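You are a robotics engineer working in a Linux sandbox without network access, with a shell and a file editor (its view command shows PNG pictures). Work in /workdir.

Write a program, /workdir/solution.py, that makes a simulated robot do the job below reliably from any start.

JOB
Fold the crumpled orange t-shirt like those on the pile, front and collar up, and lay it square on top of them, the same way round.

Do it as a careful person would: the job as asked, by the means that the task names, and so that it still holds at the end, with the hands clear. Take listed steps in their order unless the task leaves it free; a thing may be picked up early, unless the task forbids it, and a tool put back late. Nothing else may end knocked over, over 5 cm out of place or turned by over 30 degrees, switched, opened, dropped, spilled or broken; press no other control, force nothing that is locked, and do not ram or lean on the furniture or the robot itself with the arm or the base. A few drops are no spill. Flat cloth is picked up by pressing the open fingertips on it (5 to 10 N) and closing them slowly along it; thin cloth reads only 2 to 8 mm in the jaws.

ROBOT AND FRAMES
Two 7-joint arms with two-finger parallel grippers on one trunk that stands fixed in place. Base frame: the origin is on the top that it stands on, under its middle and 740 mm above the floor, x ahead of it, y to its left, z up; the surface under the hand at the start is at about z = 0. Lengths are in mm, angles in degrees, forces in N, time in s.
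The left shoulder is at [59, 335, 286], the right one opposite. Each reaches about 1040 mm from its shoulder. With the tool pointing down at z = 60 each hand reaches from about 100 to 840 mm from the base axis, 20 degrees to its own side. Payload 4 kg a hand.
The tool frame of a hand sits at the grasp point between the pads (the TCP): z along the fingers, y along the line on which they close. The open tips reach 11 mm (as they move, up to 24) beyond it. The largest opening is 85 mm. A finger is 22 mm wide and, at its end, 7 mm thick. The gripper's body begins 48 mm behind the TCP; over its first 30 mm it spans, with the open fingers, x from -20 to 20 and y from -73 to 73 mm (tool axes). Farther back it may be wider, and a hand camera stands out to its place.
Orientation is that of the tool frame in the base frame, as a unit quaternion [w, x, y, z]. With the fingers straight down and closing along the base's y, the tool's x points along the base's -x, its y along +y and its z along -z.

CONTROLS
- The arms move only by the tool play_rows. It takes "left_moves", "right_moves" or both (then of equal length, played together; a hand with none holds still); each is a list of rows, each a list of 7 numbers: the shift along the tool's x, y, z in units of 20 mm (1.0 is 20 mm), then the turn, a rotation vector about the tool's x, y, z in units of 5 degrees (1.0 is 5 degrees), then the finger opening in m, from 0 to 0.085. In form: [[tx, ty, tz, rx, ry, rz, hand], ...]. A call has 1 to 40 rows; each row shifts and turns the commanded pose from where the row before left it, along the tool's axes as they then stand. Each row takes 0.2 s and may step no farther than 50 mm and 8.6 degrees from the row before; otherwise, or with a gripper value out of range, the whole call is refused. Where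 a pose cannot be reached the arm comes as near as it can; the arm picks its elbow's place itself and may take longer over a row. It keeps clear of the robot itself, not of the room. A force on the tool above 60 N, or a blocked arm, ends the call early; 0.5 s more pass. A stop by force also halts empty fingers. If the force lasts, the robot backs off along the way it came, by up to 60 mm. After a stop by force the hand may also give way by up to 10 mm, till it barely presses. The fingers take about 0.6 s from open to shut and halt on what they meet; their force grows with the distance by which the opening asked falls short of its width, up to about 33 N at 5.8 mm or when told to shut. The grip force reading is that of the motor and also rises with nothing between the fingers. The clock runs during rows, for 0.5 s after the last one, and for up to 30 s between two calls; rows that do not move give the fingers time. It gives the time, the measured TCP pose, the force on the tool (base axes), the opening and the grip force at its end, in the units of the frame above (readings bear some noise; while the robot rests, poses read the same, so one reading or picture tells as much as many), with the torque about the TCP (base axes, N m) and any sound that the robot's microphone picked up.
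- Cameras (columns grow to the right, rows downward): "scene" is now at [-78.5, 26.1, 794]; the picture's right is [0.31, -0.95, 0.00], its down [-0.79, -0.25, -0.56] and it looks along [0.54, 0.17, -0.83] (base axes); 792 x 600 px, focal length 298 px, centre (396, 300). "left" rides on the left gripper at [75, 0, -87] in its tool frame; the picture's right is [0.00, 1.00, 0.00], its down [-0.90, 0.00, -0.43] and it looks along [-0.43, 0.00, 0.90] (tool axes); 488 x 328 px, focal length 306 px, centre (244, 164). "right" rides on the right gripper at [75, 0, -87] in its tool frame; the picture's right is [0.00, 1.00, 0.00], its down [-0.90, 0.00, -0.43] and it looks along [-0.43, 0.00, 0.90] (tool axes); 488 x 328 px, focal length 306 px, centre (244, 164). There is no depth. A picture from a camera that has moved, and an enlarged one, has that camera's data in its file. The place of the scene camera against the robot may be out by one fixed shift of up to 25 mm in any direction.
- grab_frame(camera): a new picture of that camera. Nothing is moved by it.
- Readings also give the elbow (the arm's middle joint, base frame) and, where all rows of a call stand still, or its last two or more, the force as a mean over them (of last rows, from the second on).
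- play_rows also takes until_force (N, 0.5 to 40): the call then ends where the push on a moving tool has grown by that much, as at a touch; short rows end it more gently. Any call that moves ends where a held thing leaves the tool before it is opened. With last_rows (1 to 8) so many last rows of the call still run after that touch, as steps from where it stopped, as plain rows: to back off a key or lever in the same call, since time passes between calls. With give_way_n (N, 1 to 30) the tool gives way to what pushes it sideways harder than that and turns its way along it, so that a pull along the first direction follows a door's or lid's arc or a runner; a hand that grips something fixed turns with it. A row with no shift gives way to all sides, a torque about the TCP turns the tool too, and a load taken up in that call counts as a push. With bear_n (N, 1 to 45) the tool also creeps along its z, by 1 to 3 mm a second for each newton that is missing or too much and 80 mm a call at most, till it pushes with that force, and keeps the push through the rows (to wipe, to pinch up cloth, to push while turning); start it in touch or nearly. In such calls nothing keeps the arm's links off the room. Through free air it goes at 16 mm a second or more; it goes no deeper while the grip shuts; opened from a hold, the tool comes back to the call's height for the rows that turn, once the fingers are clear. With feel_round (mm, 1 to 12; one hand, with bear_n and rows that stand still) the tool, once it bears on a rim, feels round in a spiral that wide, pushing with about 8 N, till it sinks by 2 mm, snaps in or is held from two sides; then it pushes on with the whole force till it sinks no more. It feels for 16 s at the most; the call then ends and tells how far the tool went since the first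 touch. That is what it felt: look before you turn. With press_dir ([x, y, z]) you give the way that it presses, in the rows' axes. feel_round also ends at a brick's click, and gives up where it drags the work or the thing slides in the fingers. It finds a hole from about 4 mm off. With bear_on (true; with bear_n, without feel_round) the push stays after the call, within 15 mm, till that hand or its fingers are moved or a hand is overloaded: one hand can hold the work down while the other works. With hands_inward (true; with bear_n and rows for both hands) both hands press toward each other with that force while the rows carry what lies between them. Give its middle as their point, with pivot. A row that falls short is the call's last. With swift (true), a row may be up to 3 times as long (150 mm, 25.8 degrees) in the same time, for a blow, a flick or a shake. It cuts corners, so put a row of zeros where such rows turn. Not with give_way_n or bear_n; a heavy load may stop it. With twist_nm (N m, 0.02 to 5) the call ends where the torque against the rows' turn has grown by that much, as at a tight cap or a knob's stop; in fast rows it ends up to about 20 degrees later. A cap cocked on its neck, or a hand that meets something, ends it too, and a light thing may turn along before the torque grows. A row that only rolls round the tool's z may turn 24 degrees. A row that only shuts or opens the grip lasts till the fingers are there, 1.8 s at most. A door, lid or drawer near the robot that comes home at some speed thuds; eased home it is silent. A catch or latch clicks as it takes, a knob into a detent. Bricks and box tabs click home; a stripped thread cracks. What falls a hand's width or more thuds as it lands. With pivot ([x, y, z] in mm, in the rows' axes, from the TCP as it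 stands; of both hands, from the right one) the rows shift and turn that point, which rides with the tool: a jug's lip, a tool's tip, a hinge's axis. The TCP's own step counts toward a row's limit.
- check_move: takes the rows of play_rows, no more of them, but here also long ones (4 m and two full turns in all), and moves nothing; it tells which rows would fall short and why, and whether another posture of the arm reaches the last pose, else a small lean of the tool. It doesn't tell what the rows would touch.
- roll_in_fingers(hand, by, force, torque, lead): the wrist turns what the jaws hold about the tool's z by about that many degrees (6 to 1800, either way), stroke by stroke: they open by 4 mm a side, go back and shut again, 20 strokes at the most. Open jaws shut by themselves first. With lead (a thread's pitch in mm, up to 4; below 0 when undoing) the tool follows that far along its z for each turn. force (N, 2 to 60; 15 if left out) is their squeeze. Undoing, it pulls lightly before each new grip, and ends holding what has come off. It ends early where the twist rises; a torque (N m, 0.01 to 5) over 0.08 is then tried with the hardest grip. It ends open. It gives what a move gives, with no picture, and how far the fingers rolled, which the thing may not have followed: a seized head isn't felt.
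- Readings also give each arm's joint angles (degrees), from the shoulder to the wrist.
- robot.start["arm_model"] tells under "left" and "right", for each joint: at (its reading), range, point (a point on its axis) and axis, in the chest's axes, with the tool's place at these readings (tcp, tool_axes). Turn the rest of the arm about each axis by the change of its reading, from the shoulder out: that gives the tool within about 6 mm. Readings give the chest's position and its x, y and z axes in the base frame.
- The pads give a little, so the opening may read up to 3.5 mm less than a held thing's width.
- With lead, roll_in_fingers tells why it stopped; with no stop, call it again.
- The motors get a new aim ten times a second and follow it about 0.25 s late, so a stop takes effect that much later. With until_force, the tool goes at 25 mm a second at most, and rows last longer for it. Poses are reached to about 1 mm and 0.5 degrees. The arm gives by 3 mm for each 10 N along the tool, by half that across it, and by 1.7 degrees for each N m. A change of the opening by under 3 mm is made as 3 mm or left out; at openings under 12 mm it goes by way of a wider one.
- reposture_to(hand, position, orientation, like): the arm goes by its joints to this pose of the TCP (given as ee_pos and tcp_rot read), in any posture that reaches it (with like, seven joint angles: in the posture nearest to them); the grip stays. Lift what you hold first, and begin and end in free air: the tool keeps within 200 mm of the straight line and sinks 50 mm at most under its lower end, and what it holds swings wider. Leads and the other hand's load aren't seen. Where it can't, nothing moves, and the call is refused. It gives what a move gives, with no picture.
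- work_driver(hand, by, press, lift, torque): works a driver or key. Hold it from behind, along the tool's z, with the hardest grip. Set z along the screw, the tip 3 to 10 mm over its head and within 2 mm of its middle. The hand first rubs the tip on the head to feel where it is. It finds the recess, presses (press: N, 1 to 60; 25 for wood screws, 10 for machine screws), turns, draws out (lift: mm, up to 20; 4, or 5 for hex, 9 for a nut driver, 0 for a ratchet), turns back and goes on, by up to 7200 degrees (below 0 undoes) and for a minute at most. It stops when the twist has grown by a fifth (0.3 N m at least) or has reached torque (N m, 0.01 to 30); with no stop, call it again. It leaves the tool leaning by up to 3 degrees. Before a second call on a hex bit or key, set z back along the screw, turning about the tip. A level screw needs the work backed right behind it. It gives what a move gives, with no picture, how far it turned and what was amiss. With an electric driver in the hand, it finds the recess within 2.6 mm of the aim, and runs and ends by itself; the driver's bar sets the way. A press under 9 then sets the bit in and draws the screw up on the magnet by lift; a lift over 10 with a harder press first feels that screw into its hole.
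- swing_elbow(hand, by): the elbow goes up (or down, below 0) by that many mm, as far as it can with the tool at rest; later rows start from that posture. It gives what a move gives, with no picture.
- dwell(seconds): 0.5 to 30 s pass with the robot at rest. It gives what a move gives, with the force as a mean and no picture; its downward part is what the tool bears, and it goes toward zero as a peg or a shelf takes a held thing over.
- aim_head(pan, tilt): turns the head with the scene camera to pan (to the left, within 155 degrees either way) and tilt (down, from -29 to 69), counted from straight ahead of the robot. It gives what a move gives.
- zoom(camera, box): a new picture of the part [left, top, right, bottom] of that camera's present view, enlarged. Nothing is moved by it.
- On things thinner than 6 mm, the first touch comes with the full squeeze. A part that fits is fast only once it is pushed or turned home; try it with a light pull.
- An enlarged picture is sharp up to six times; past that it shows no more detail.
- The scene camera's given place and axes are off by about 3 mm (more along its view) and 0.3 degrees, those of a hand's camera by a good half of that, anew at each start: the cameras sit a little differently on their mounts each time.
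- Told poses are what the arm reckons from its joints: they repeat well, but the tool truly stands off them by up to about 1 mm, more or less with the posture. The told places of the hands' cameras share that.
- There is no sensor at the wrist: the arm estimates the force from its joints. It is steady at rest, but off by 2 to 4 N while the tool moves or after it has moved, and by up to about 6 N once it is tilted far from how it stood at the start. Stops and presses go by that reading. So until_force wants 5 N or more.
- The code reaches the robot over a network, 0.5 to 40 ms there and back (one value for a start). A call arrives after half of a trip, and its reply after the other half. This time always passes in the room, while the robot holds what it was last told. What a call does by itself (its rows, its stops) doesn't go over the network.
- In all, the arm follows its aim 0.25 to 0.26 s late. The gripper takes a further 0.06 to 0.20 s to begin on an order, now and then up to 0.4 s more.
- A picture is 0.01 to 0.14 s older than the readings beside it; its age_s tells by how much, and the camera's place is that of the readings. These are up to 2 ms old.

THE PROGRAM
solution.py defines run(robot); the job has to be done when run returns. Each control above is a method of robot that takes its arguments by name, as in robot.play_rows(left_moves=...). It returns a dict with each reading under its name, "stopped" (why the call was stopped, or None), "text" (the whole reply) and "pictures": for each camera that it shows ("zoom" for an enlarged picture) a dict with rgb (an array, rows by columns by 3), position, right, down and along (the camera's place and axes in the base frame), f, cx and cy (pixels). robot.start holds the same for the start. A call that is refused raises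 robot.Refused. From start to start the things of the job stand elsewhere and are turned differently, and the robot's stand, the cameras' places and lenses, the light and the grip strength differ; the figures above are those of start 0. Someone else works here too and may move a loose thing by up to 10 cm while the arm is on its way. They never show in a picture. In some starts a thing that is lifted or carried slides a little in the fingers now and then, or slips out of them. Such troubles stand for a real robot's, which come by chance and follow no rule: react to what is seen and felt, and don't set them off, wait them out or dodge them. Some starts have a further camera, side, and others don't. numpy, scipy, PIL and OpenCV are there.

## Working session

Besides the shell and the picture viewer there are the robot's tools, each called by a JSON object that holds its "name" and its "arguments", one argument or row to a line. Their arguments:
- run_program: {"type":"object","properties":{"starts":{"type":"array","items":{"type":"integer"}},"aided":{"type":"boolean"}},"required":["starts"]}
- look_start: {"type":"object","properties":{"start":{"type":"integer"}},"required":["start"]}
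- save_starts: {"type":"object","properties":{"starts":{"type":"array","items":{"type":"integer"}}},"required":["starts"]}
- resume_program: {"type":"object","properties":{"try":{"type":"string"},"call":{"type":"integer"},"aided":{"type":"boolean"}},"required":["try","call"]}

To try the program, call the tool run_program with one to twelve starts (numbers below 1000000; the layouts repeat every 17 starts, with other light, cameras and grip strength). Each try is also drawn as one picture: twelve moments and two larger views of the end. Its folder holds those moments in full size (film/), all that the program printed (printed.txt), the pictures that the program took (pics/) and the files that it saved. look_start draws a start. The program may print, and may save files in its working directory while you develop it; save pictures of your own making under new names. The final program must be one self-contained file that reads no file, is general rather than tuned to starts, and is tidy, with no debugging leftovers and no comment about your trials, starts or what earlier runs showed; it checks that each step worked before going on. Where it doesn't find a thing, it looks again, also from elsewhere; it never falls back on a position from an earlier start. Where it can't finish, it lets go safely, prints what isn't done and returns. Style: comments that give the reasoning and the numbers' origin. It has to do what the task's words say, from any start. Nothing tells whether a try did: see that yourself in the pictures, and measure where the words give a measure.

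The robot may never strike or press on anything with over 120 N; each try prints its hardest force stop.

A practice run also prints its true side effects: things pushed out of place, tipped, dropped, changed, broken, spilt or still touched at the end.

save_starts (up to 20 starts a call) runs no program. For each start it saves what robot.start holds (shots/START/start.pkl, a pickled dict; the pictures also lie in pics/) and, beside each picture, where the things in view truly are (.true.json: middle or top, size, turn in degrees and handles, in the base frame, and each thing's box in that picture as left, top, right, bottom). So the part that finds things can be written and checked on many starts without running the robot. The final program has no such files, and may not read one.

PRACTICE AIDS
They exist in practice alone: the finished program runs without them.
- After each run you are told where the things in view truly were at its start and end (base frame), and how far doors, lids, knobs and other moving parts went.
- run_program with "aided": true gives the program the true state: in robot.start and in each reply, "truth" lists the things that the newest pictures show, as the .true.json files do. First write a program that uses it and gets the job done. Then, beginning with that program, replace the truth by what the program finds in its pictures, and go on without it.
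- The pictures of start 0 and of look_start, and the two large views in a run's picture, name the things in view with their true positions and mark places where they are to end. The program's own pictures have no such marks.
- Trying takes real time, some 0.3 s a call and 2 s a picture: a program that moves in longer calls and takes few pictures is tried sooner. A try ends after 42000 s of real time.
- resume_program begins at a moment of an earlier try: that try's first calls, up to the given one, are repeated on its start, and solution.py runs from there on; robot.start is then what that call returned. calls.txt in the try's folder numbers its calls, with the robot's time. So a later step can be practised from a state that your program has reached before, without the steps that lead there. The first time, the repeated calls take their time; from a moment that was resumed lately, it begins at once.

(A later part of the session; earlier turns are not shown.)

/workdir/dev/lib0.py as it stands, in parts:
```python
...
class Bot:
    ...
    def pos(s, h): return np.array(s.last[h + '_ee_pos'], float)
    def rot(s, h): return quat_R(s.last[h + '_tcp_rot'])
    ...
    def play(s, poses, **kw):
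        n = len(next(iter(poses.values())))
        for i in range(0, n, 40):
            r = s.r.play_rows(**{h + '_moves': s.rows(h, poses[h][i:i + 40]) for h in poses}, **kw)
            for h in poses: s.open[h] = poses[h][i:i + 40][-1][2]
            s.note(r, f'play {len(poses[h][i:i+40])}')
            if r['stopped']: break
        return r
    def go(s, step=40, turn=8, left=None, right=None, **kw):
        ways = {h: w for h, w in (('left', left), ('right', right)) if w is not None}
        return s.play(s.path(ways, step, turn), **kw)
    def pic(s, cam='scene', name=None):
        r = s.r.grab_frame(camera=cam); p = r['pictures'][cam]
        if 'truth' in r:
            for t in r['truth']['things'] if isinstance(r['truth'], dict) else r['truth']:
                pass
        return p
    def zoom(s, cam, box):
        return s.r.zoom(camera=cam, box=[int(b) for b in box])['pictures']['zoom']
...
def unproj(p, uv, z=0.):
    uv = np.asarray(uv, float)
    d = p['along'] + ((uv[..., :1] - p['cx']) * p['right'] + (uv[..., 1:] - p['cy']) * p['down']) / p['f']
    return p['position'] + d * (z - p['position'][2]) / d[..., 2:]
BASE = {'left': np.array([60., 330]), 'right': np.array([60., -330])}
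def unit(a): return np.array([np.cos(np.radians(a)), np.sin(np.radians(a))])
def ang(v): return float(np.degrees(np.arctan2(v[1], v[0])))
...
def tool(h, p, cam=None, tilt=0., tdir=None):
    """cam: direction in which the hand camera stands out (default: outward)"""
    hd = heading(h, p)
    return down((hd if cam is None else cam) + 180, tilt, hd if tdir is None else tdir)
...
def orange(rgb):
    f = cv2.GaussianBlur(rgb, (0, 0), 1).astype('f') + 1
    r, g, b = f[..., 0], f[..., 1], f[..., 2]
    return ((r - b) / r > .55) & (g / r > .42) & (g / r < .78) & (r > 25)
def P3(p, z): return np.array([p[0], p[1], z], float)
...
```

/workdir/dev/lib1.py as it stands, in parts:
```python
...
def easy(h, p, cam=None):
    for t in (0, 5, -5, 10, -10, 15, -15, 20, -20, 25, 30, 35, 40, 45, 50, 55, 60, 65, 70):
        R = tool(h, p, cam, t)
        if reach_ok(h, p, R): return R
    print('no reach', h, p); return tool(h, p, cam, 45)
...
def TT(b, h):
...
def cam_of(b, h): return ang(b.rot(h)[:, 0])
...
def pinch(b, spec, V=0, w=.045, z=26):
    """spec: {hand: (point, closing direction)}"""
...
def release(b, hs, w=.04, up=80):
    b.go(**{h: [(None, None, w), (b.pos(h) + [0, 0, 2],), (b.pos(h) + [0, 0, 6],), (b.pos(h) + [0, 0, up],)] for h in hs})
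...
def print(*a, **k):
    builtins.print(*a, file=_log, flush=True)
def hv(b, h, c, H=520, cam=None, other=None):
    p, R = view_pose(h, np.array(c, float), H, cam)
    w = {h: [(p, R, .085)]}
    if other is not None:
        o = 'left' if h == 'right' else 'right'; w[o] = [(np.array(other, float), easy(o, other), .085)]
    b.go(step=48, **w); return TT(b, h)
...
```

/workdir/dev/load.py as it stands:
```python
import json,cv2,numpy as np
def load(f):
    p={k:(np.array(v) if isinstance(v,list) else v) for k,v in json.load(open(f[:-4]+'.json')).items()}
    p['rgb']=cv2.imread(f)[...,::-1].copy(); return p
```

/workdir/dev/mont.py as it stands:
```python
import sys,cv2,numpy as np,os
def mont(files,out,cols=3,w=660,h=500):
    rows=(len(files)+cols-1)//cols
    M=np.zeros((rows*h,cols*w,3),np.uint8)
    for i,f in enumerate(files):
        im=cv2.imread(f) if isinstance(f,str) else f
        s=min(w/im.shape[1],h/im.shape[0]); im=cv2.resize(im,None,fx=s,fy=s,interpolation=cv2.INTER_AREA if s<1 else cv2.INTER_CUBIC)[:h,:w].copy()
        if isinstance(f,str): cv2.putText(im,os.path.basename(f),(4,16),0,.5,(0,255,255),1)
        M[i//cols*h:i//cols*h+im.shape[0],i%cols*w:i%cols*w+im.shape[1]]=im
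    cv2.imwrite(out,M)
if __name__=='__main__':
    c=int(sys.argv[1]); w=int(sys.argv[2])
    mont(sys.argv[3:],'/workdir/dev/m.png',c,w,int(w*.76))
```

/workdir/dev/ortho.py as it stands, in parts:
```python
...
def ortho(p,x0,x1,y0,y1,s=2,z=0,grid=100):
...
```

View /workdir/dev/o.png

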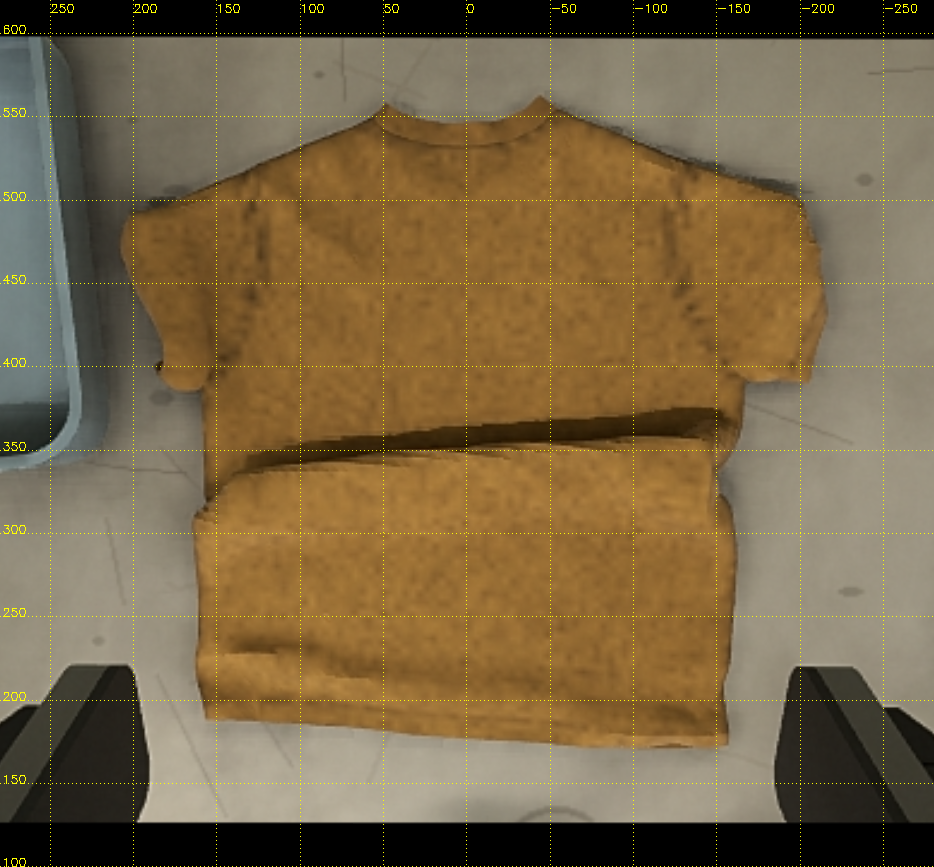

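View /workdir/dev/m.png

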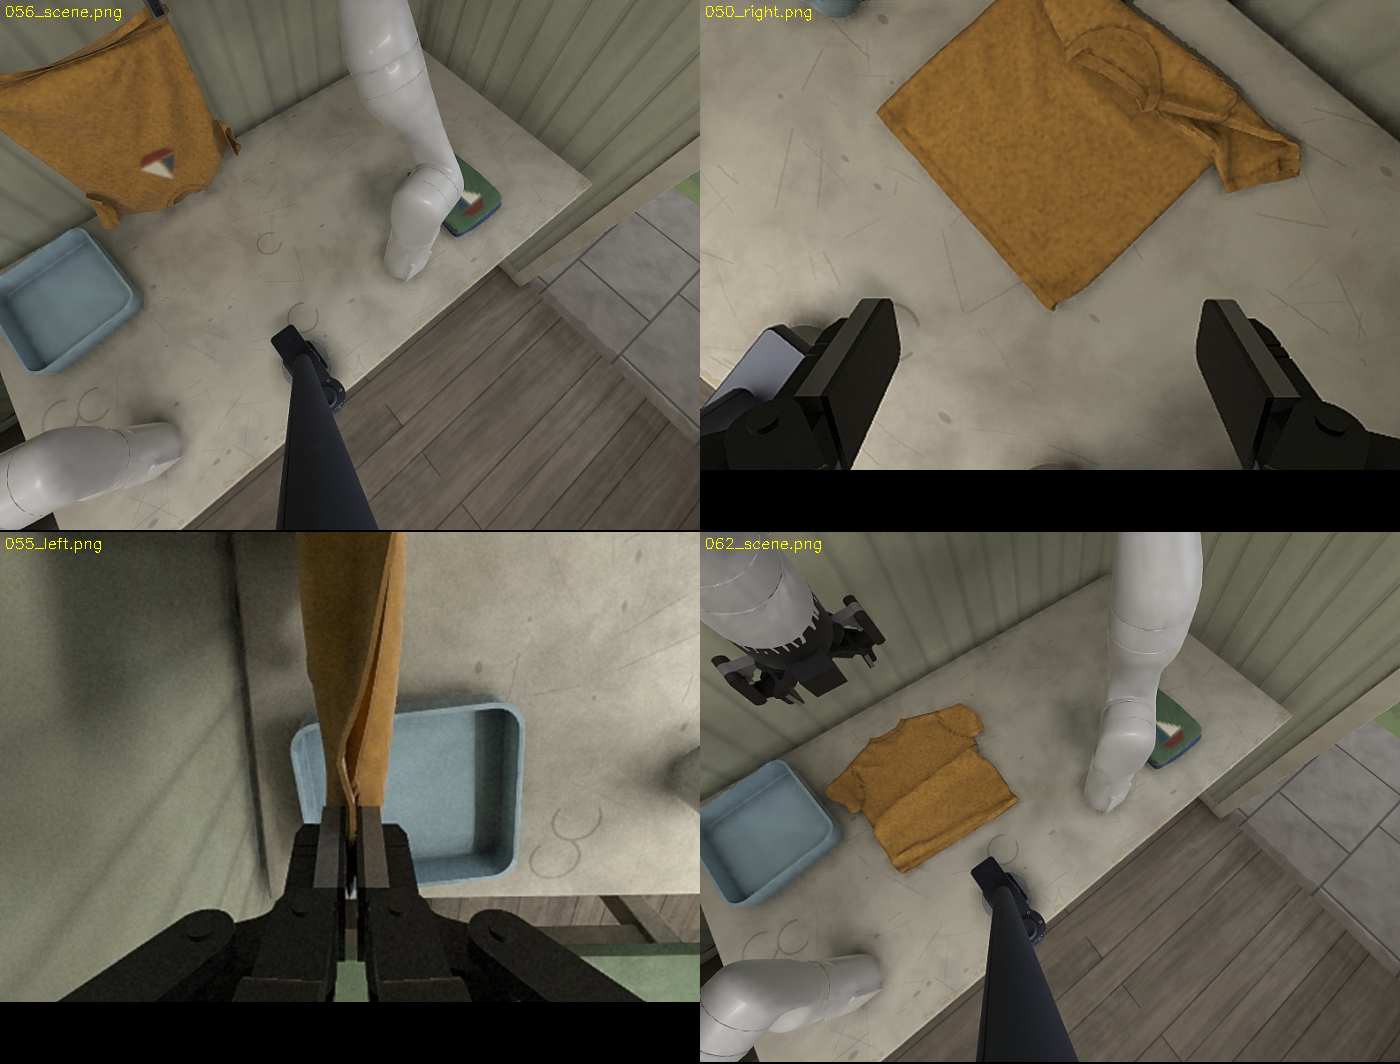

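```bash
cd /workdir/dev; ls ../runs/009_start11/pics ../runs/009_start2/pics; cat > t2.py <<'E'
from load import load; from ortho import ortho; import cv2, numpy as np, glob, sys
from mont import mont
ims=[]
for s in sys.argv[1:]:
    fs=sorted(glob.glob(f'../runs/009_start{s}/pics/*_right.png')+glob.glob(f'../runs/009_start{s}/pics/*_left.png'))
    row=[]
    for f in fs:
        p=load(f)
        if p['position'][2]>440 and p['along'][2]<-.9 and abs(p['position'][1])<400 and int(f.split('/')[-1][:3])>3:
            im=ortho(p,50,670,-420,300,2,5,0)[...,::-1].copy(); cv2.putText(im,s+' '+f.split('/')[-1],(3,12),0,.45,(0,255,255)); row.append(im)
    print(s,len(row)); ims+= (row+[row[0]*0]*6)[:6]
mont(ims,'m.png',6,330,290)
E
python3 t2.py 2 36 53 9 26
```

```text
../runs/009_start11/pics:
000_left.json
000_left.png
000_right.json
000_right.png
000_scene.json
000_scene.png
011_right.json
011_right.png
019_left.json
019_left.png
027_left.json
027_left.png
028_scene.json
028_scene.png
033_right.json
033_right.png
034_scene.json
034_scene.png
041_left.json
041_left.png
042_scene.json
042_scene.png
047_right.json
047_right.png
048_scene.json
048_scene.png

../runs/009_start2/pics:
000_left.json
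000_left.png
000_right.json
000_right.png
000_scene.json
000_scene.png
011_right.json
011_right.png
019_left.json
019_left.png
026_left.json
026_left.png
027_scene.json
027_scene.png
032_right.json
032_right.png
033_scene.json
033_scene.png
040_left.json
040_left.png
041_scene.json
041_scene.png
046_right.json
046_right.png
047_scene.json
047_scene.png
2 6
36 6
53 5
9 5
26 5
```

View /workdir/dev/m.png

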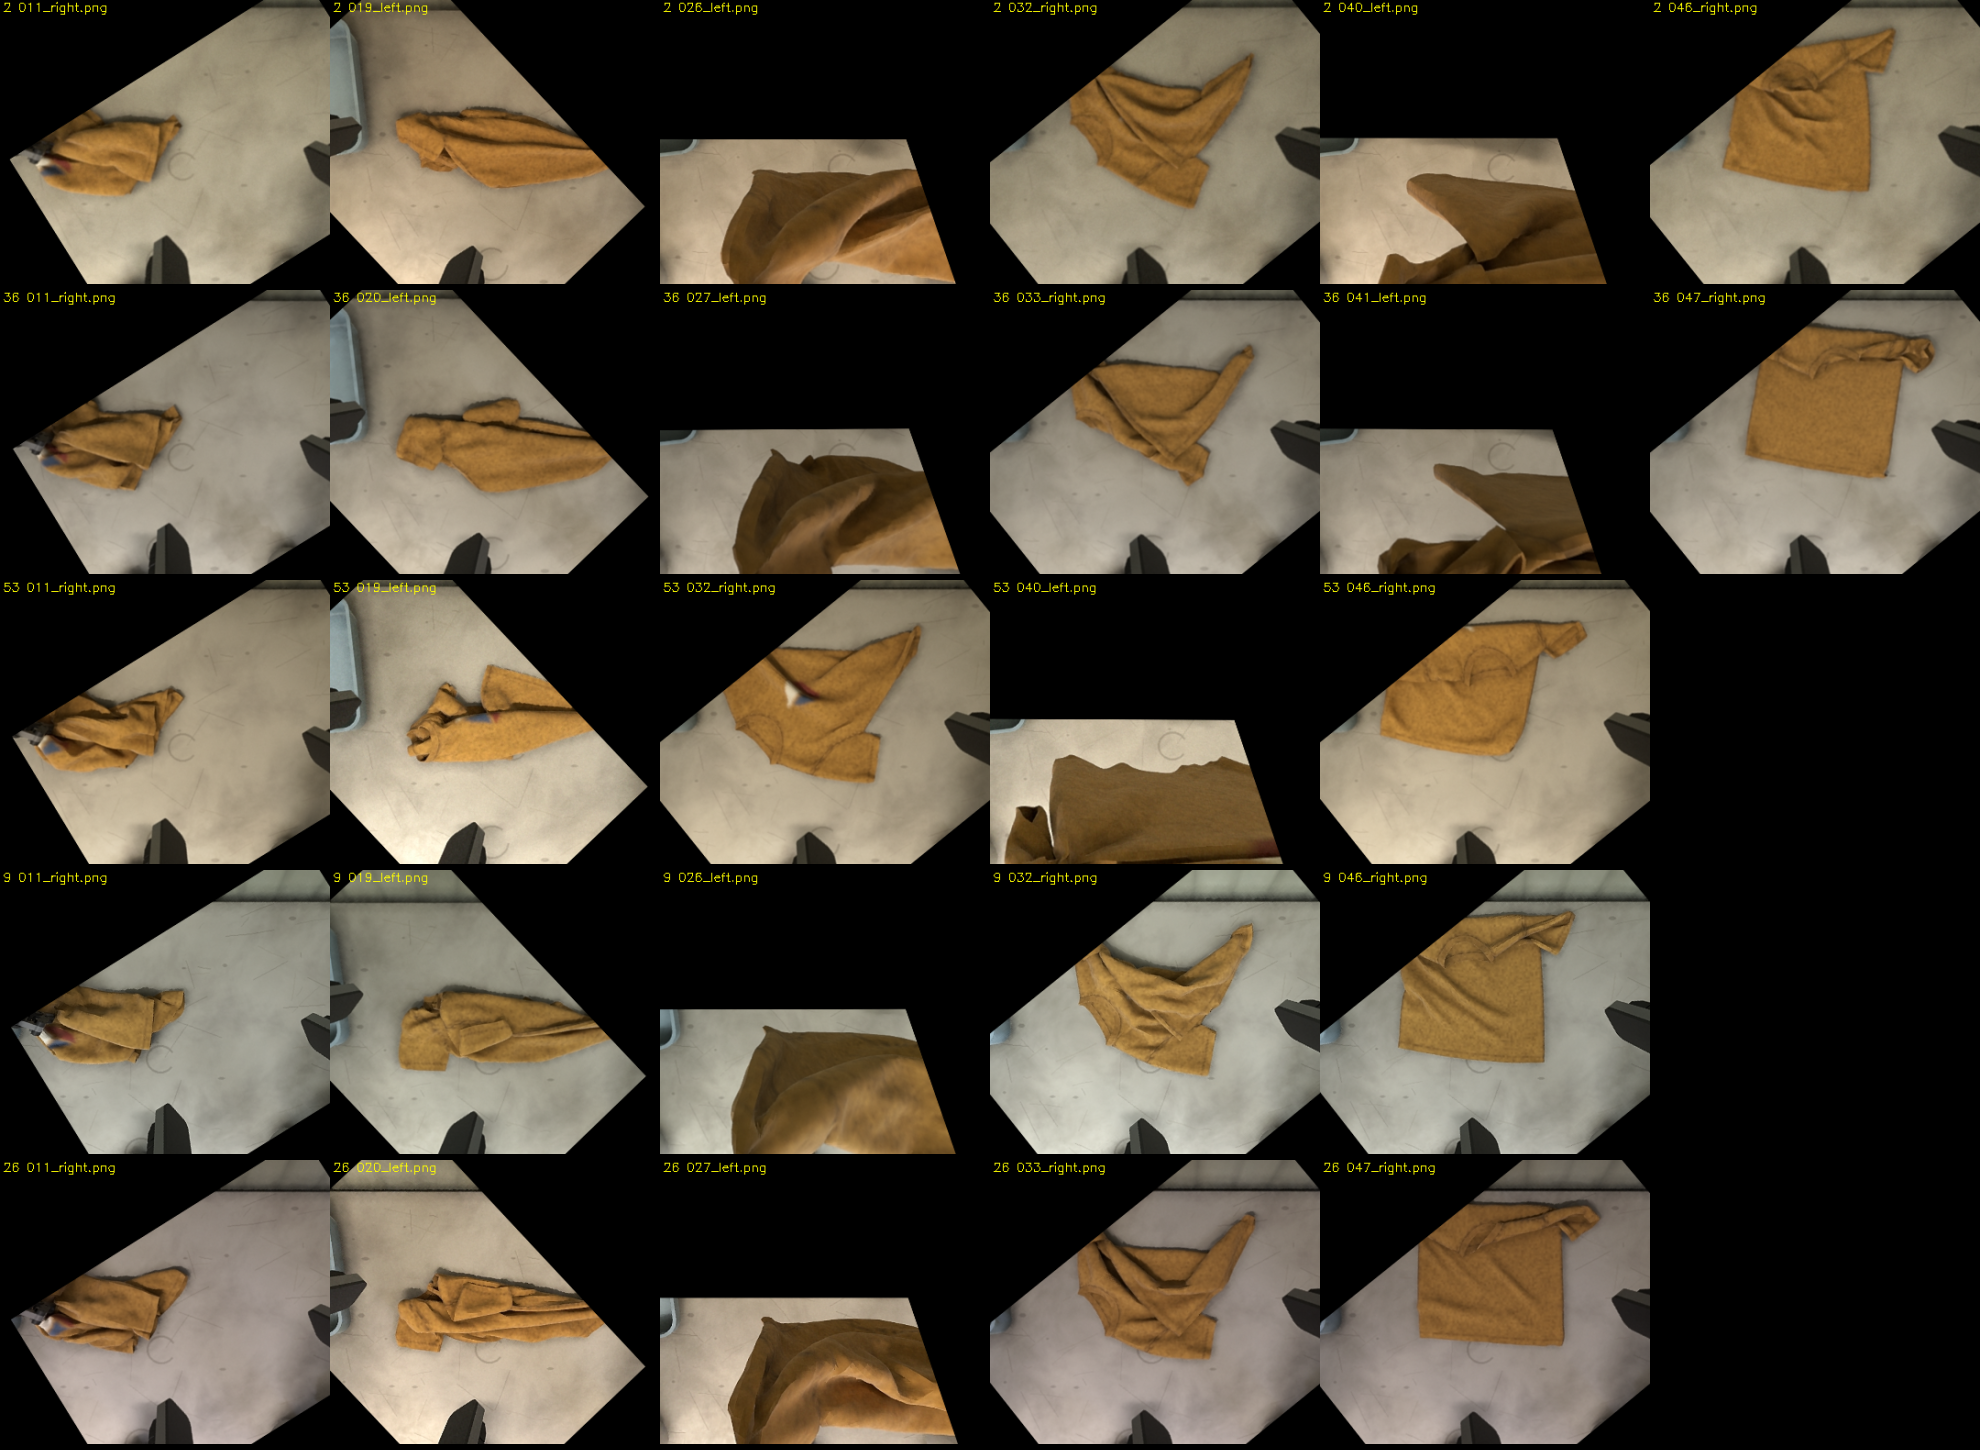

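```bash
cd /workdir; python3 -c "
import pickle
s=pickle.load(open('shots/2/start.pkl','rb'))
print(s['arm_model']['left'])
print(s.keys())
"; cat shots/11/pics/*scene*.true.json | head -60
cat > dev/e6.py <<'E'
def sil(p, z=4):
    m = orange(p['rgb']).astype('u1')
    c = max(cv2.findContours(m, cv2.RETR_EXTERNAL, cv2.CHAIN_APPROX_NONE)[0], key=cv2.contourArea)[:, 0] + .5
    return unproj(p, c, z)[:, :2]
def pinch2(b, spec, w=.045, z=26, hi=100):
    Rs = {h: easy(h, P3(p, 25), c) for h, (p, c) in spec.items()}
    b.go(step=48, **{h: [(P3(b.pos(h), max(hi, b.pos(h)[2])), None, w), (P3(p, hi), Rs[h], w), (P3(p, 45),), (P3(p, z),)] for h, (p, c) in spec.items()})
    r = b.play({h: [(b.pos(h), b.rot(h), o) for o in (w, 0)] for h in spec}, bear_n=7)
    if r['stopped']: b.go(**{h: [(None, None, 0), (None,), (None,)] for h in spec})
def arc(b, ends, k=.75, zend=36, n=8, step=25):
    ways = {}
    for h, e in ends.items():
        s = b.pos(h)[:2]; r = np.linalg.norm(e - s) / 2; cam = cam_of(b, h); ways[h] = []
        for t in np.linspace(0, np.pi, n + 1)[1:]:
            p = P3(s + (e - s) * (1 - np.cos(t)) / 2, 26 + (zend - 26) * t / np.pi + k * r * np.sin(t))
            ways[h].append((p, easy(h, p, cam)))
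    b.go(step=step, **ways)
def look(b, c=(380, 0)):
    t = hv(b, 'right', c, 600, 0, (300, 380, 300)); b.pic('scene')
    return t, b.zoom('right', [60, 0, 430, 260])
def run(robot):
    b = Bot(robot)
    t = TT(b, 'right'); K = np.array(t['own_corners'])[:, :2]; m = np.array(t['centre'][:2])
    held = {'left': 1, 'right': 0}
    ax = K[1] - K[0]; ax /= np.linalg.norm(ax); up = np.array([ax[1], -ax[0]])
    pinch(b, {h: (K[i] + up * 6 + ax * (12 if i == 0 else -12), ang(up)) for h, i in held.items()}, 0)
    s = np.linalg.norm(b.pos('left') - b.pos('right')) / 2
    S = {'left': 1, 'right': -1}; cams = {'left': -90, 'right': 90}
    def R(h, t): return tool(h, (0, 0), cams[h], t, 0)
    b.go(step=45, **{h: [(P3(b.pos(h), 110),), ((600, S[h] * s, 465), R(h, 35)), (None,), (None,)] for h in BASE})
    TT(b, 'left'); b.pic('scene')
    b.go(step=30, **{h: [((590, S[h] * s, 440), R(h, 35)), ((380, S[h] * s, 245), R(h, 10)), ((160, S[h] * s, 45), easy(h, (160, S[h] * s, 45), cams[h])), ((135, S[h] * s, 33), easy(h, (135, S[h] * s, 33), cams[h]))] for h in BASE})
    release(b, BASE)
    t, p = look(b)
    K = np.array(t['own_corners'])[:, :2]; hm = (K[0] + K[1]) / 2; nk = np.array(t['neck'][:2])
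    L = np.linalg.norm(nk - hm); a = (nk - hm) / L; l = np.array([-a[1], a[0]]); print('L', L)
    C = sil(p); Y = (C - hm) @ a; X = (C - hm) @ l
    def W(x, y): return hm + l * x + a * y
    for h, o in (('left', 'right'), ('right', 'left')):
        sg = S[h]; i = np.argmax(sg * X + .5 * Y); xs, ys = sg * X[i] - 7, Y[i] - 12; xh = sg * (K[1 if sg > 0 else 0] - hm) @ l - 6
        print('sleeve', xs, ys, 'hem', xh)
        pinch2(b, {h: (W(sg * xs, ys), ang(a) + 180 * 0), o: (W(sg * xh, 14), ang(a))})
        arc(b, {h: W(sg * (2 * 88 - xs), ys), o: W(sg * (2 * 88 - xh), 14)})
        b.pic('scene')
        release(b, BASE, .03, 120)
        t, p = look(b)
    C = sil(p, 10); Y = (C - hm) @ a; X = (C - hm) @ l
    ys = {h: Y[np.abs(X - S[h] * 72) < 4].max() - 8 for h in BASE}; print(ys)
    pinch2(b, {h: (W(S[h] * 72, ys[h]), ang(l * S[h])) for h in BASE}, z=32)
    arc(b, {h: W(S[h] * 72, L + 12 - ys[h]) for h in BASE}, .8, 48, 10, 35)
    b.pic('scene')
    release(b, BASE, .03, 120)
    t, p = look(b, (330, 0)); print(t)
E
cat dev/lib0.py dev/kin.py dev/lib1.py dev/e6.py > solution.py
```

```text
{'at': [33.5, 44.87, -11.06, 44.07, 7.79, 91.68, 138.89], 'range': [[-175.0, 175.0], [-126.0, 126.0], [-175.0, 175.0], [2.0, 145.0], [-175.0, 175.0], [-117.0, 117.0], [-175.0, 175.0]], 'point': [[60.0, 330.0, -128.3], [63.0, 334.5, 0.0], [190.3, 257.9, 149.1], [309.9, 171.2, 299.1], [462.5, 29.3, 305.7], [542.1, -40.5, 308.6], [541.8, -40.4, 141.1]], 'axis': [[0.0, 0.0, -1.0], [0.5519, 0.8339, 0.0], [0.5883, -0.3894, 0.7087], [0.655, 0.7434, -0.1353], [0.7525, -0.658, 0.0275], [0.6583, 0.7528, 0.0002], [-0.0013, 0.0014, -1.0]], 'slides': [False, False, False, False, False, False, False], 'tcp': [541.6, -40.2, -0.9], 'tool_axes': [[-1.0, 0.001, 0.0013], [0.001, 1.0, 0.0014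], [-0.0013, 0.0014, -1.0]]}
dict_keys(['stopped', 'text', 't', 'left_ee_pos', 'left_tcp_rot', 'left_contact_force', 'left_ft_torque', 'left_opening', 'left_finger_force', 'left_joint angles', 'left_elbow', 'right_ee_pos', 'right_tcp_rot', 'right_contact_force', 'right_ft_torque', 'right_opening', 'right_finger_force', 'right_joint angles', 'right_elbow', 'chest position', 'chest axes', 'head pan, tilt', 'pictures', 'arm_model'])
{"time_s": 0.0, "things": [{"name": "small t-shirt", "centre": [142.0, -131.0, 24.0], "corners": [[243.0, -147.0, 21.0], [177.0, -15.0, 27.0], [25.0, -100.0, 3.0], [158.0, -257.0, 7.0]], "top_z": 68.0, "own_corners": [[150.0, -65.0, 1.0], [63.0, -131.0, 1.0], [192.0, -173.0, 1.0], [89.0, -117.0, 11.0]], "lies_open": 0.22, "neck": [182.0, -124.0, 2.0], "box": [302, 268, 406, 373]}, {"name": "folded small t-shirt", "centre": [129.0, -555.0, 31.0], "size": [189.0, 229.0, 21.0], "yaw": -89.0, "tilt": 0, "foot_top_z": [21.0, 42.0], "box": [460, 183, 568, 264]}, {"name": "folded small t-shirt", "centre": [128.0, -563.0, 10.0], "size": [189.0, 229.0, 21.0], "yaw": -91.0, "tilt": 0, "foot_top_z": [-2.0, 22.0], "box": [499, 228, 568, 269]}]}
```

{"name": "resume_program", "arguments": {
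  "try": "009_start11",
  "call": 35,
  "aided": true
}}

```text
start 11: the program crashed; ended at 149 s after 30 calls; force stops 1, the hardest at 75 N; side effects: fd basket was pushed out of place; picture: runs/011_start11/film.png
truly, at the start (base frame, mm): small t-shirt middle [142.0, -131.0, 24.0], its own corners (two of the hem, then the upper outer ends) [[150.0, -65.0, 1.0], [63.0, -131.0, 1.0], [192.0, -173.0, 1.0], [89.0, -117.0, 11.0]], the middle of its top edge [182.0, -124.0, 2.0], 22% lying open; folded small t-shirt middle [129.0, -555.0, 31.0], turned -89.0 degrees; folded small t-shirt middle [128.0, -563.0, 10.0], turned -91.0 degrees
truly, at the end (base frame, mm): small t-shirt middle [334.0, -6.0, 10.0], its own corners (two of the hem, then the upper outer ends) [[158.0, -149.0, 2.0], [121.0, -2.0, 19.0], [475.0, -15.0, 11.0], [422.0, 11.0, 22.0]], the middle of its top edge [527.0, 5.0, 2.0], 43% lying open; shallow wash basket middle [489.0, 160.0, 31.0], turned -89.0 degrees
Traceback (most recent call last):
  File "solution.py", line 258, in run
    ys = {h: Y[np.abs(X - S[h] * 72) < 4].max() - 8 for h in BASE}; print(ys)
             ~~~~~~~~~~~~~~~~~~~~~~~~~~~~~~~~^^
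ValueError: zero-size array to reduction operation maximum which has no identity
```

```bash
cd /workdir; cat runs/011_start11/log.txt; ls runs/011_start11/pics | grep png
```

```text
   own [[243, -187, 13], [291, 118, 11], [583, 169, 19], [556, -296, 4]] neck [492.0, -68.0, 13.0] open 0.73 top 27.0
[6s t=97.8] play 16  [295, 105, 26] F[1, 0, 1] o45.1 g0 | [252, -177, 26] F[0, -3, 3] o45.6 g0
[29s t=100.0] play 2  [296, 104, 26] F[1, 0, 7] o2.8 g33 | [253, -176, 27] F[0, -1, 6] o2.5 g34
[68s t=104.4] play 16  [602, 144, 460] F[-1, -2, -1] o2.8 g34 | [600, -142, 461] F[1, -1, -1] o2.5 g34
   own [[610, -163, 438], [612, 156, 445], [614, 174, 94], [621, -153, 115]] neck [635.0, -3.0, 49.0] open 0.13 top 455.0
[112s t=109.4] play 22  [135, 140, 33] F[2, 1, 2] o2.8 g34 | [136, -140, 32] F[0, -1, -1] o2.5 g34
[124s t=111.3] play 5  [136, 140, 114] F[1, -1, 0] o40.0 g0 | [136, -140, 113] F[-1, -1, 0] o40.3 g0
[127s t=114.5] play 13  [298, 380, 301] F[-1, -1, 0] o84.8 g0 | [250, 0, 489] F[-1, -1, 0] o85.1 g0
   own [[111, -161, 4], [114, 151, 11], [467, 184, 9], [431, -160, 6]] neck [529.0, 9.0, 2.0] open 0.92 top 29.0
L 416.7352276925962
sleeve 199.4289064247128 355.97663283093874 hem 149.86155353276837
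[135s t=118.5] play 14  [463, 207, 26] F[-1, 0, 4] o45.9 g0 | [123, 145, 25] F[1, -2, 3] o45.6 g0
[195s t=124.2] play 2  [464, 206, 28] F[0, -1, 8] o5.6 g34 | [123, 146, 27] F[0, -3, 7] o2.5 g34
[231s t=127.9] play 16  [468, -15, 35] F[-2, 2, 6] o5.6 g34 | [126, 21, 34] F[-1, -1, 0] o2.5 g34
[260s t=130.9] play 6  [467, -15, 153] F[1, 0, -1] o29.7 g0 | [125, 20, 155] F[-1, -2, 0] o30.5 g0
[263s t=134.3] play 10  [301, 380, 299] F[0, 0, 0] o85.1 g0 | [248, 2, 489] F[0, 0, -1] o84.8 g0
   own [[102, -142, 4], [120, 17, 18], [474, -6, 10], [422, -156, 5]] neck [528.0, 16.0, 2.0] open 0.64 top 30.0
sleeve 185.17127544993758 344.05686319431055 hem 149.86155353276837
[270s t=138.7] play 17  [134, -155, 26] F[1, 0, 1] o45.1 g0 | [462, -179, 25] F[-1, -1, 0] o44.8 g0
[285s t=140.2] play 2  [134, -155, 26] F[2, 2, 6] o0.0 g27 | [464, -177, 26] F[-1, 0, 7] o3.1 g34
[323s t=144.0] play 16 stopped in row 16 (right hand): the force on the tool passed its limit [126, -32, 39] F[0, 0, -2] o0.0 g28 | [464, 16, 80] F[-1, -2, 4] o3.1 g34
[341s t=146.1] play 6  [126, -32, 159] F[1, 0, 0] o30.0 g0 | [464, 16, 197] F[0, -2, -1] o30.0 g0
[343s t=149.4] play 10  [301, 379, 300] F[2, 0, 0] o85.1 g0 | [248, 1, 488] F[-1, -1, 0] o85.1 g0
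   own [[158, -149, 2], [121, -2, 19], [475, -15, 11], [422, 11, 22]] neck [527.0, 5.0, 2.0] open 0.43 top 43.0
050_scene.png
051_right.png
056_left.png
057_scene.png
062_right.png
063_scene.png
064_zoom.png
069_scene.png
072_right.png
073_scene.png
074_zoom.png
079_scene.png
082_right.png
083_scene.png
084_zoom.png
```

View /workdir/runs/011_start11/film.png

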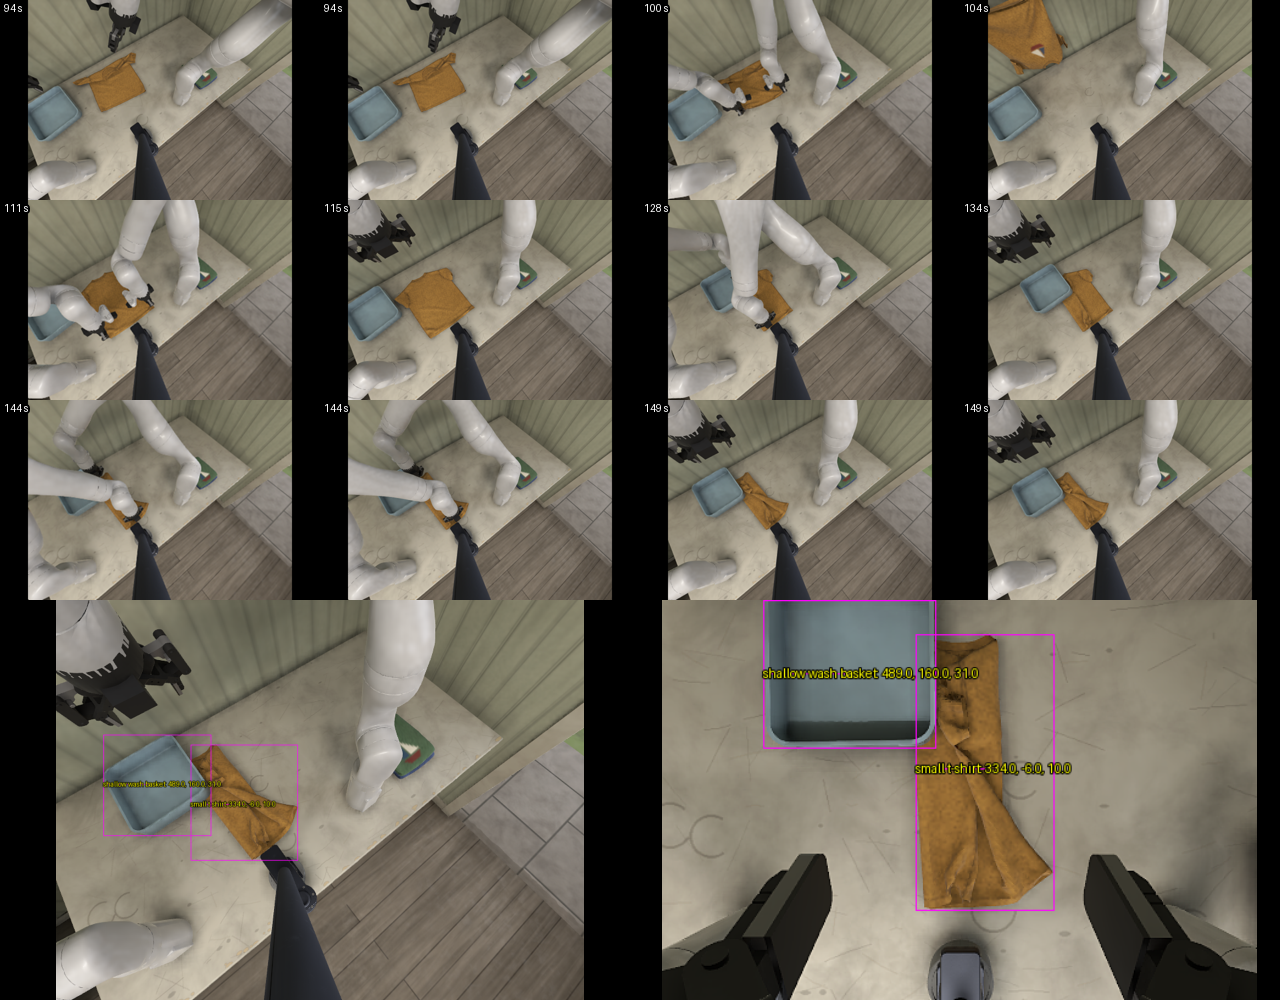

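```bash
cd /workdir/dev; cat > t3.py <<'E'
from load import load; from ortho import ortho; import cv2, numpy as np, glob, sys
from mont import mont
x0,x1,y0,y1=map(int,sys.argv[1].split(',')); cols=int(sys.argv[2])
ims=[]
for f in sys.argv[3:]:
    im=ortho(load(f),x0,x1,y0,y1,max(x1-x0,y1-y0)/(1950/cols),6,100)[...,::-1].copy(); cv2.putText(im,'/'.join(f.split('/')[-3::2]),(30,28),0,.5,(0,255,255)); ims.append(im)
mont(ims,'m.png',cols,ims[0].shape[1],ims[0].shape[0])
E
python3 t3.py 60,620,-280,280 3 ../runs/011_start11/pics/*zoom.png
```

```text
(no output)
```

View /workdir/dev/m.png

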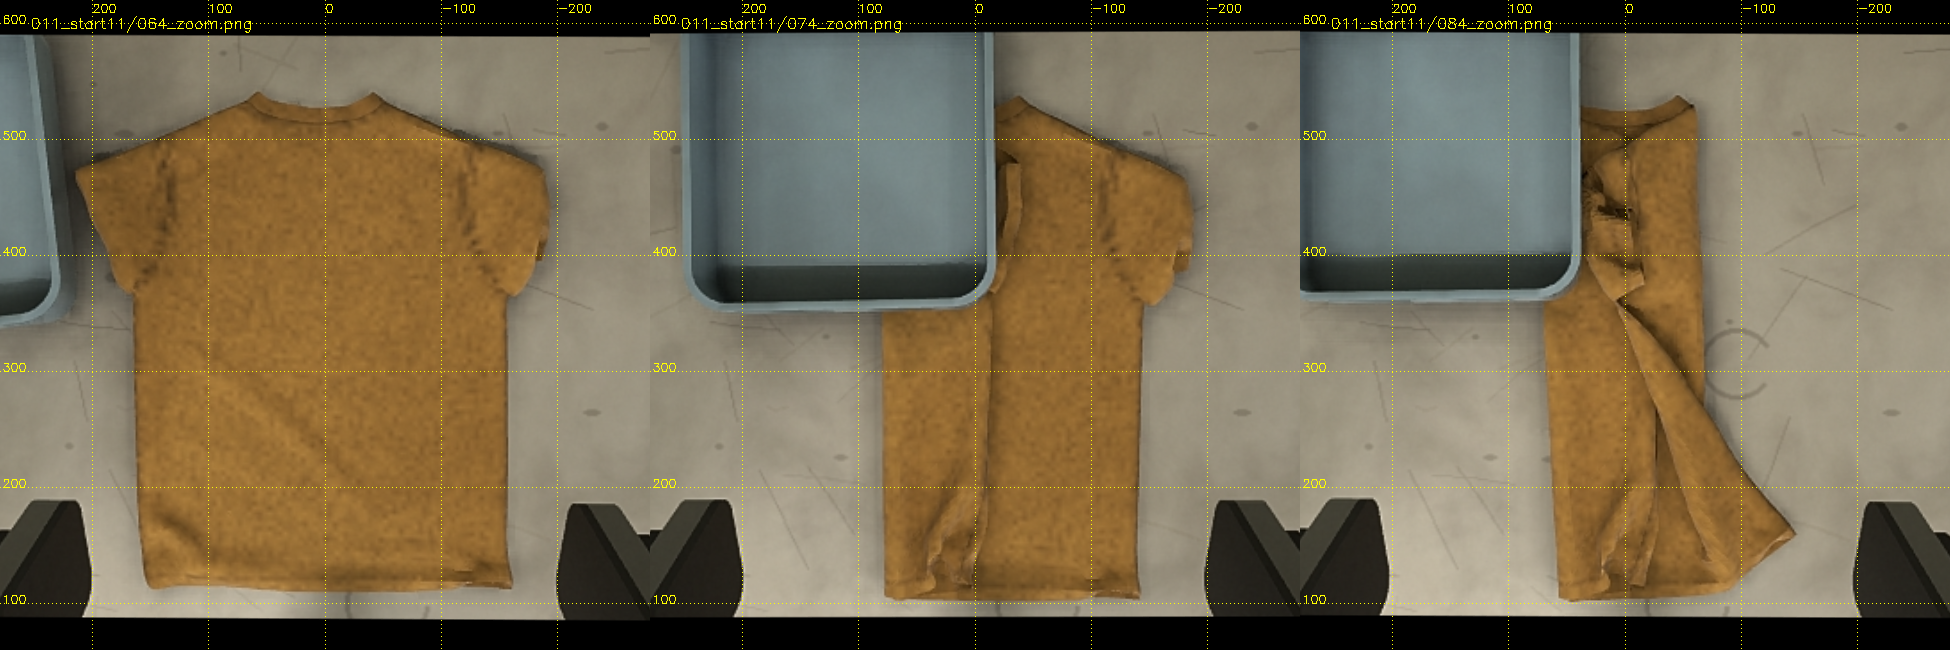

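```bash
cd /workdir; cat > dev/e7.py <<'E'
def sil(p, z=4):
    m = orange(p['rgb']).astype('u1')
    c = max(cv2.findContours(m, cv2.RETR_EXTERNAL, cv2.CHAIN_APPROX_NONE)[0], key=cv2.contourArea)[:, 0] + .5
    return unproj(p, c, z)[:, :2]
def pinch2(b, spec, w=.045, z=26, hi=100, slide=None):
    Rs = {h: easy(h, P3(p, 25), c) for h, (p, c) in spec.items()}
    b.go(step=48, **{h: [(P3(b.pos(h), max(hi, b.pos(h)[2])), None, w), (P3(p, hi), Rs[h], w), (P3(p, 45),), (P3(p, z),)] for h, (p, c) in spec.items()})
    if slide is None: r = b.play({h: [(b.pos(h), b.rot(h), o) for o in (w, 0)] for h in spec}, bear_n=7)
    else: r = b.play({h: [(b.pos(h) + P3(slide * (w - o) * 500, 0), b.rot(h), o) for o in (w, w * .66, w * .33, 0, 0)] for h in spec}, bear_n=7)
    if r['stopped']: b.go(**{h: [(None, None, 0), (None,), (None,)] for h in spec})
def arc(b, ends, k=.75, zend=36, n=8, step=25):
    ways = {}
    for h, e in ends.items():
        s = b.pos(h)[:2]; r = np.linalg.norm(e - s) / 2; cam = cam_of(b, h); ways[h] = []
        for t in np.linspace(0, np.pi, n + 1)[1:]:
            p = P3(s + (e - s) * (1 - np.cos(t)) / 2, 26 + (zend - 26) * t / np.pi + k * r * np.sin(t))
            ways[h].append((p, easy(h, p, cam)))
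    b.go(step=step, **ways)
def look(b, c=(370, -40)):
    t = hv(b, 'right', c, 600, 0, (300, 380, 300)); b.pic('scene')
    return t, b.zoom('right', [60, 0, 430, 260])
def run(robot):
    b = Bot(robot)
    t = TT(b, 'right'); K = np.array(t['own_corners'])[:, :2]; m = np.array(t['centre'][:2])
    held = {'left': 1, 'right': 0}
    ax = K[1] - K[0]; ax /= np.linalg.norm(ax); up = np.array([ax[1], -ax[0]])
    pinch(b, {h: (K[i] + up * 6 + ax * (12 if i == 0 else -12), ang(up)) for h, i in held.items()}, 0)
    s = np.linalg.norm(b.pos('left') - b.pos('right')) / 2
    S = {'left': 1, 'right': -1}; cams = {'left': -102, 'right': 78}
    a = unit(-12); l = unit(78); hm = np.array([165., 0])
    def W(x, y): return hm + l * x + a * y
    def R(h, t): return tool(h, (0, 0), cams[h], t, 0)
    def E(h, y, z): p = P3(W(S[h] * s, y), z); return p, easy(h, p, cams[h])
    b.go(step=45, **{h: [(P3(b.pos(h), 110),), (P3(W(S[h] * s, 425), 450), R(h, 35)), (None,), (None,)] for h in BASE})
    b.go(step=30, **{h: [(P3(W(S[h] * s, 415), 425), R(h, 35)), (P3(W(S[h] * s, 220), 240), R(h, 10)), E(h, 25, 48), E(h, 0, 33)] for h in BASE})
    release(b, BASE)
    t, p = look(b)
    for h, o in (('left', 'right'), ('right', 'left')):
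        sg = S[h]; K = np.array(t['own_corners'])[:, :2]; nk = np.array(t['neck'][:2]); kc = K[1 if sg > 0 else 0]
        d = nk - kc; a = unit(ang(d) + sg * np.degrees(np.arcsin(158 / np.linalg.norm(d)))); l = np.array([-a[1], a[0]]); hm = kc - sg * l * 158
        C = sil(p); Y = (C - hm) @ a; X = (C - hm) @ l
        i = np.argmax(sg * X + .5 * Y); xs, ys = sg * X[i] - 7, Y[i] - 14; xh = 152
        print('pose', hm, ang(a), 'sleeve', xs, ys)
        pinch2(b, {h: (W(sg * xs, ys), ang(a)), o: (W(sg * xh, 14), ang(a))}, .04, slide=None if sg > 0 else -sg * l)
        add = 38 if sg > 0 else 20
        arc(b, {h: W(sg * (2 * 90 - xs + add), ys), o: W(sg * (2 * 90 - xh + add), 14)}, .6)
        b.pic(h); b.pic(o)
        release(b, BASE, .025, 120)
        t, p = look(b)
    C = sil(p, 10); (c, (w, L), th) = cv2.minAreaRect(C.astype('f')); a = unit(th + 90) if L > w else unit(th); a *= np.sign(a[0]); l = np.array([-a[1], a[0]])
    w, L = sorted((w, L)); hm = np.array(c) - a * L / 2; print('strip', w, L)
    Y = (C - hm) @ a; X = (C - hm) @ l
    ys = {h: Y[np.abs(X - S[h] * 70) < 4].max() - 8 for h in BASE}; print(ys)
    pinch2(b, {h: (W(S[h] * 70, ys[h]), ang(l * S[h])) for h in BASE}, z=32)
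    arc(b, {h: W(S[h] * 70, L + 20 - ys[h]) for h in BASE}, .8, 48, 10, 35)
    b.pic('left'); b.pic('right')
    release(b, BASE, .03, 120)
    t, p = look(b, (330, -30)); print(t)
    C = sil(p, 12); Y = (C - hm) @ a; X = (C - hm) @ l; print('size', np.ptp(X), np.ptp(Y))
    g = W((X.max() + X.min()) / 2, Y.max() - 8); h = 'right'
    pinch2(b, {h: (g, ang(l))}, .055, z=34)
    b.go(step=30, right=[(P3(g - a * 30, 130),), (P3(g - a * 120, 250),), (P3(g - a * 150, 330),), (None,)], left=[(None,), ((300, 200, 250), tool('left', (0, 0), -90, 60, -90)), (None,), (None,)])
    TT(b, 'left'); b.pic('scene')
    ways = []; c0 = ang(l)
    for f, p in ((.25, (380, -180, 330)), (.5, (420, -330, 330)), (.75, (400, -470, 330)), (1, (350, -555, 330))):
        ways.append((p, easy(h, p, c0 + (-89 - c0) * f)))
    b.go(step=35, right=ways + [(None,), (None,)]); b.pic('scene')
    b.go(step=25, right=[(p, easy(h, p, -89)) for p in ((330, -555, 270), (250, -555, 215), (150, -555, 135), (70, -555, 92), (30, -555, 78))]); b.pic('scene'); b.pic('right')
    b.go(right=[(None, None, .03), (b.pos(h) + [0, 0, 2],), (b.pos(h) + [0, 0, 6],), (b.pos(h) + [-10, -30, 100],)])
    t = hv(b, 'right', (150, -640), 560, -89); print(t); b.zoom('right', [100, 60, 400, 300]); b.pic('scene')
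E
cat dev/lib0.py dev/kin.py dev/lib1.py dev/e7.py > solution.py
```

```text
(no output)
```

{"name": "resume_program", "arguments": {
  "try": "009_start11",
  "call": 35,
  "aided": true
}}

```text
start 11: the program ran to its end; ended at 186 s after 55 calls; force stops 0; side effects: none; picture: runs/012_start11/film.png
truly, at the start (base frame, mm): small t-shirt middle [142.0, -131.0, 24.0], its own corners (two of the hem, then the upper outer ends) [[150.0, -65.0, 1.0], [63.0, -131.0, 1.0], [192.0, -173.0, 1.0], [89.0, -117.0, 11.0]], the middle of its top edge [182.0, -124.0, 2.0], 22% lying open; folded small t-shirt middle [129.0, -555.0, 31.0], turned -89.0 degrees; folded small t-shirt middle [128.0, -563.0, 10.0], turned -91.0 degrees
truly, at the end (base frame, mm): small t-shirt middle [141.0, -552.0, 58.0], its own corners (two of the hem, then the upper outer ends) [[268.0, -486.0, 50.0], [247.0, -607.0, 43.0], [247.0, -634.0, 21.0], [152.0, -500.0, 56.0]], the middle of its top edge [217.0, -568.0, 56.0], 26% lying open; shallow wash basket middle [459.0, 347.0, 28.0], turned -83.0 degrees; folded small t-shirt middle [129.0, -555.0, 31.0], turned -89.0 degrees; folded small t-shirt middle [128.0, -563.0, 10.0], turned -91.0 degrees
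```

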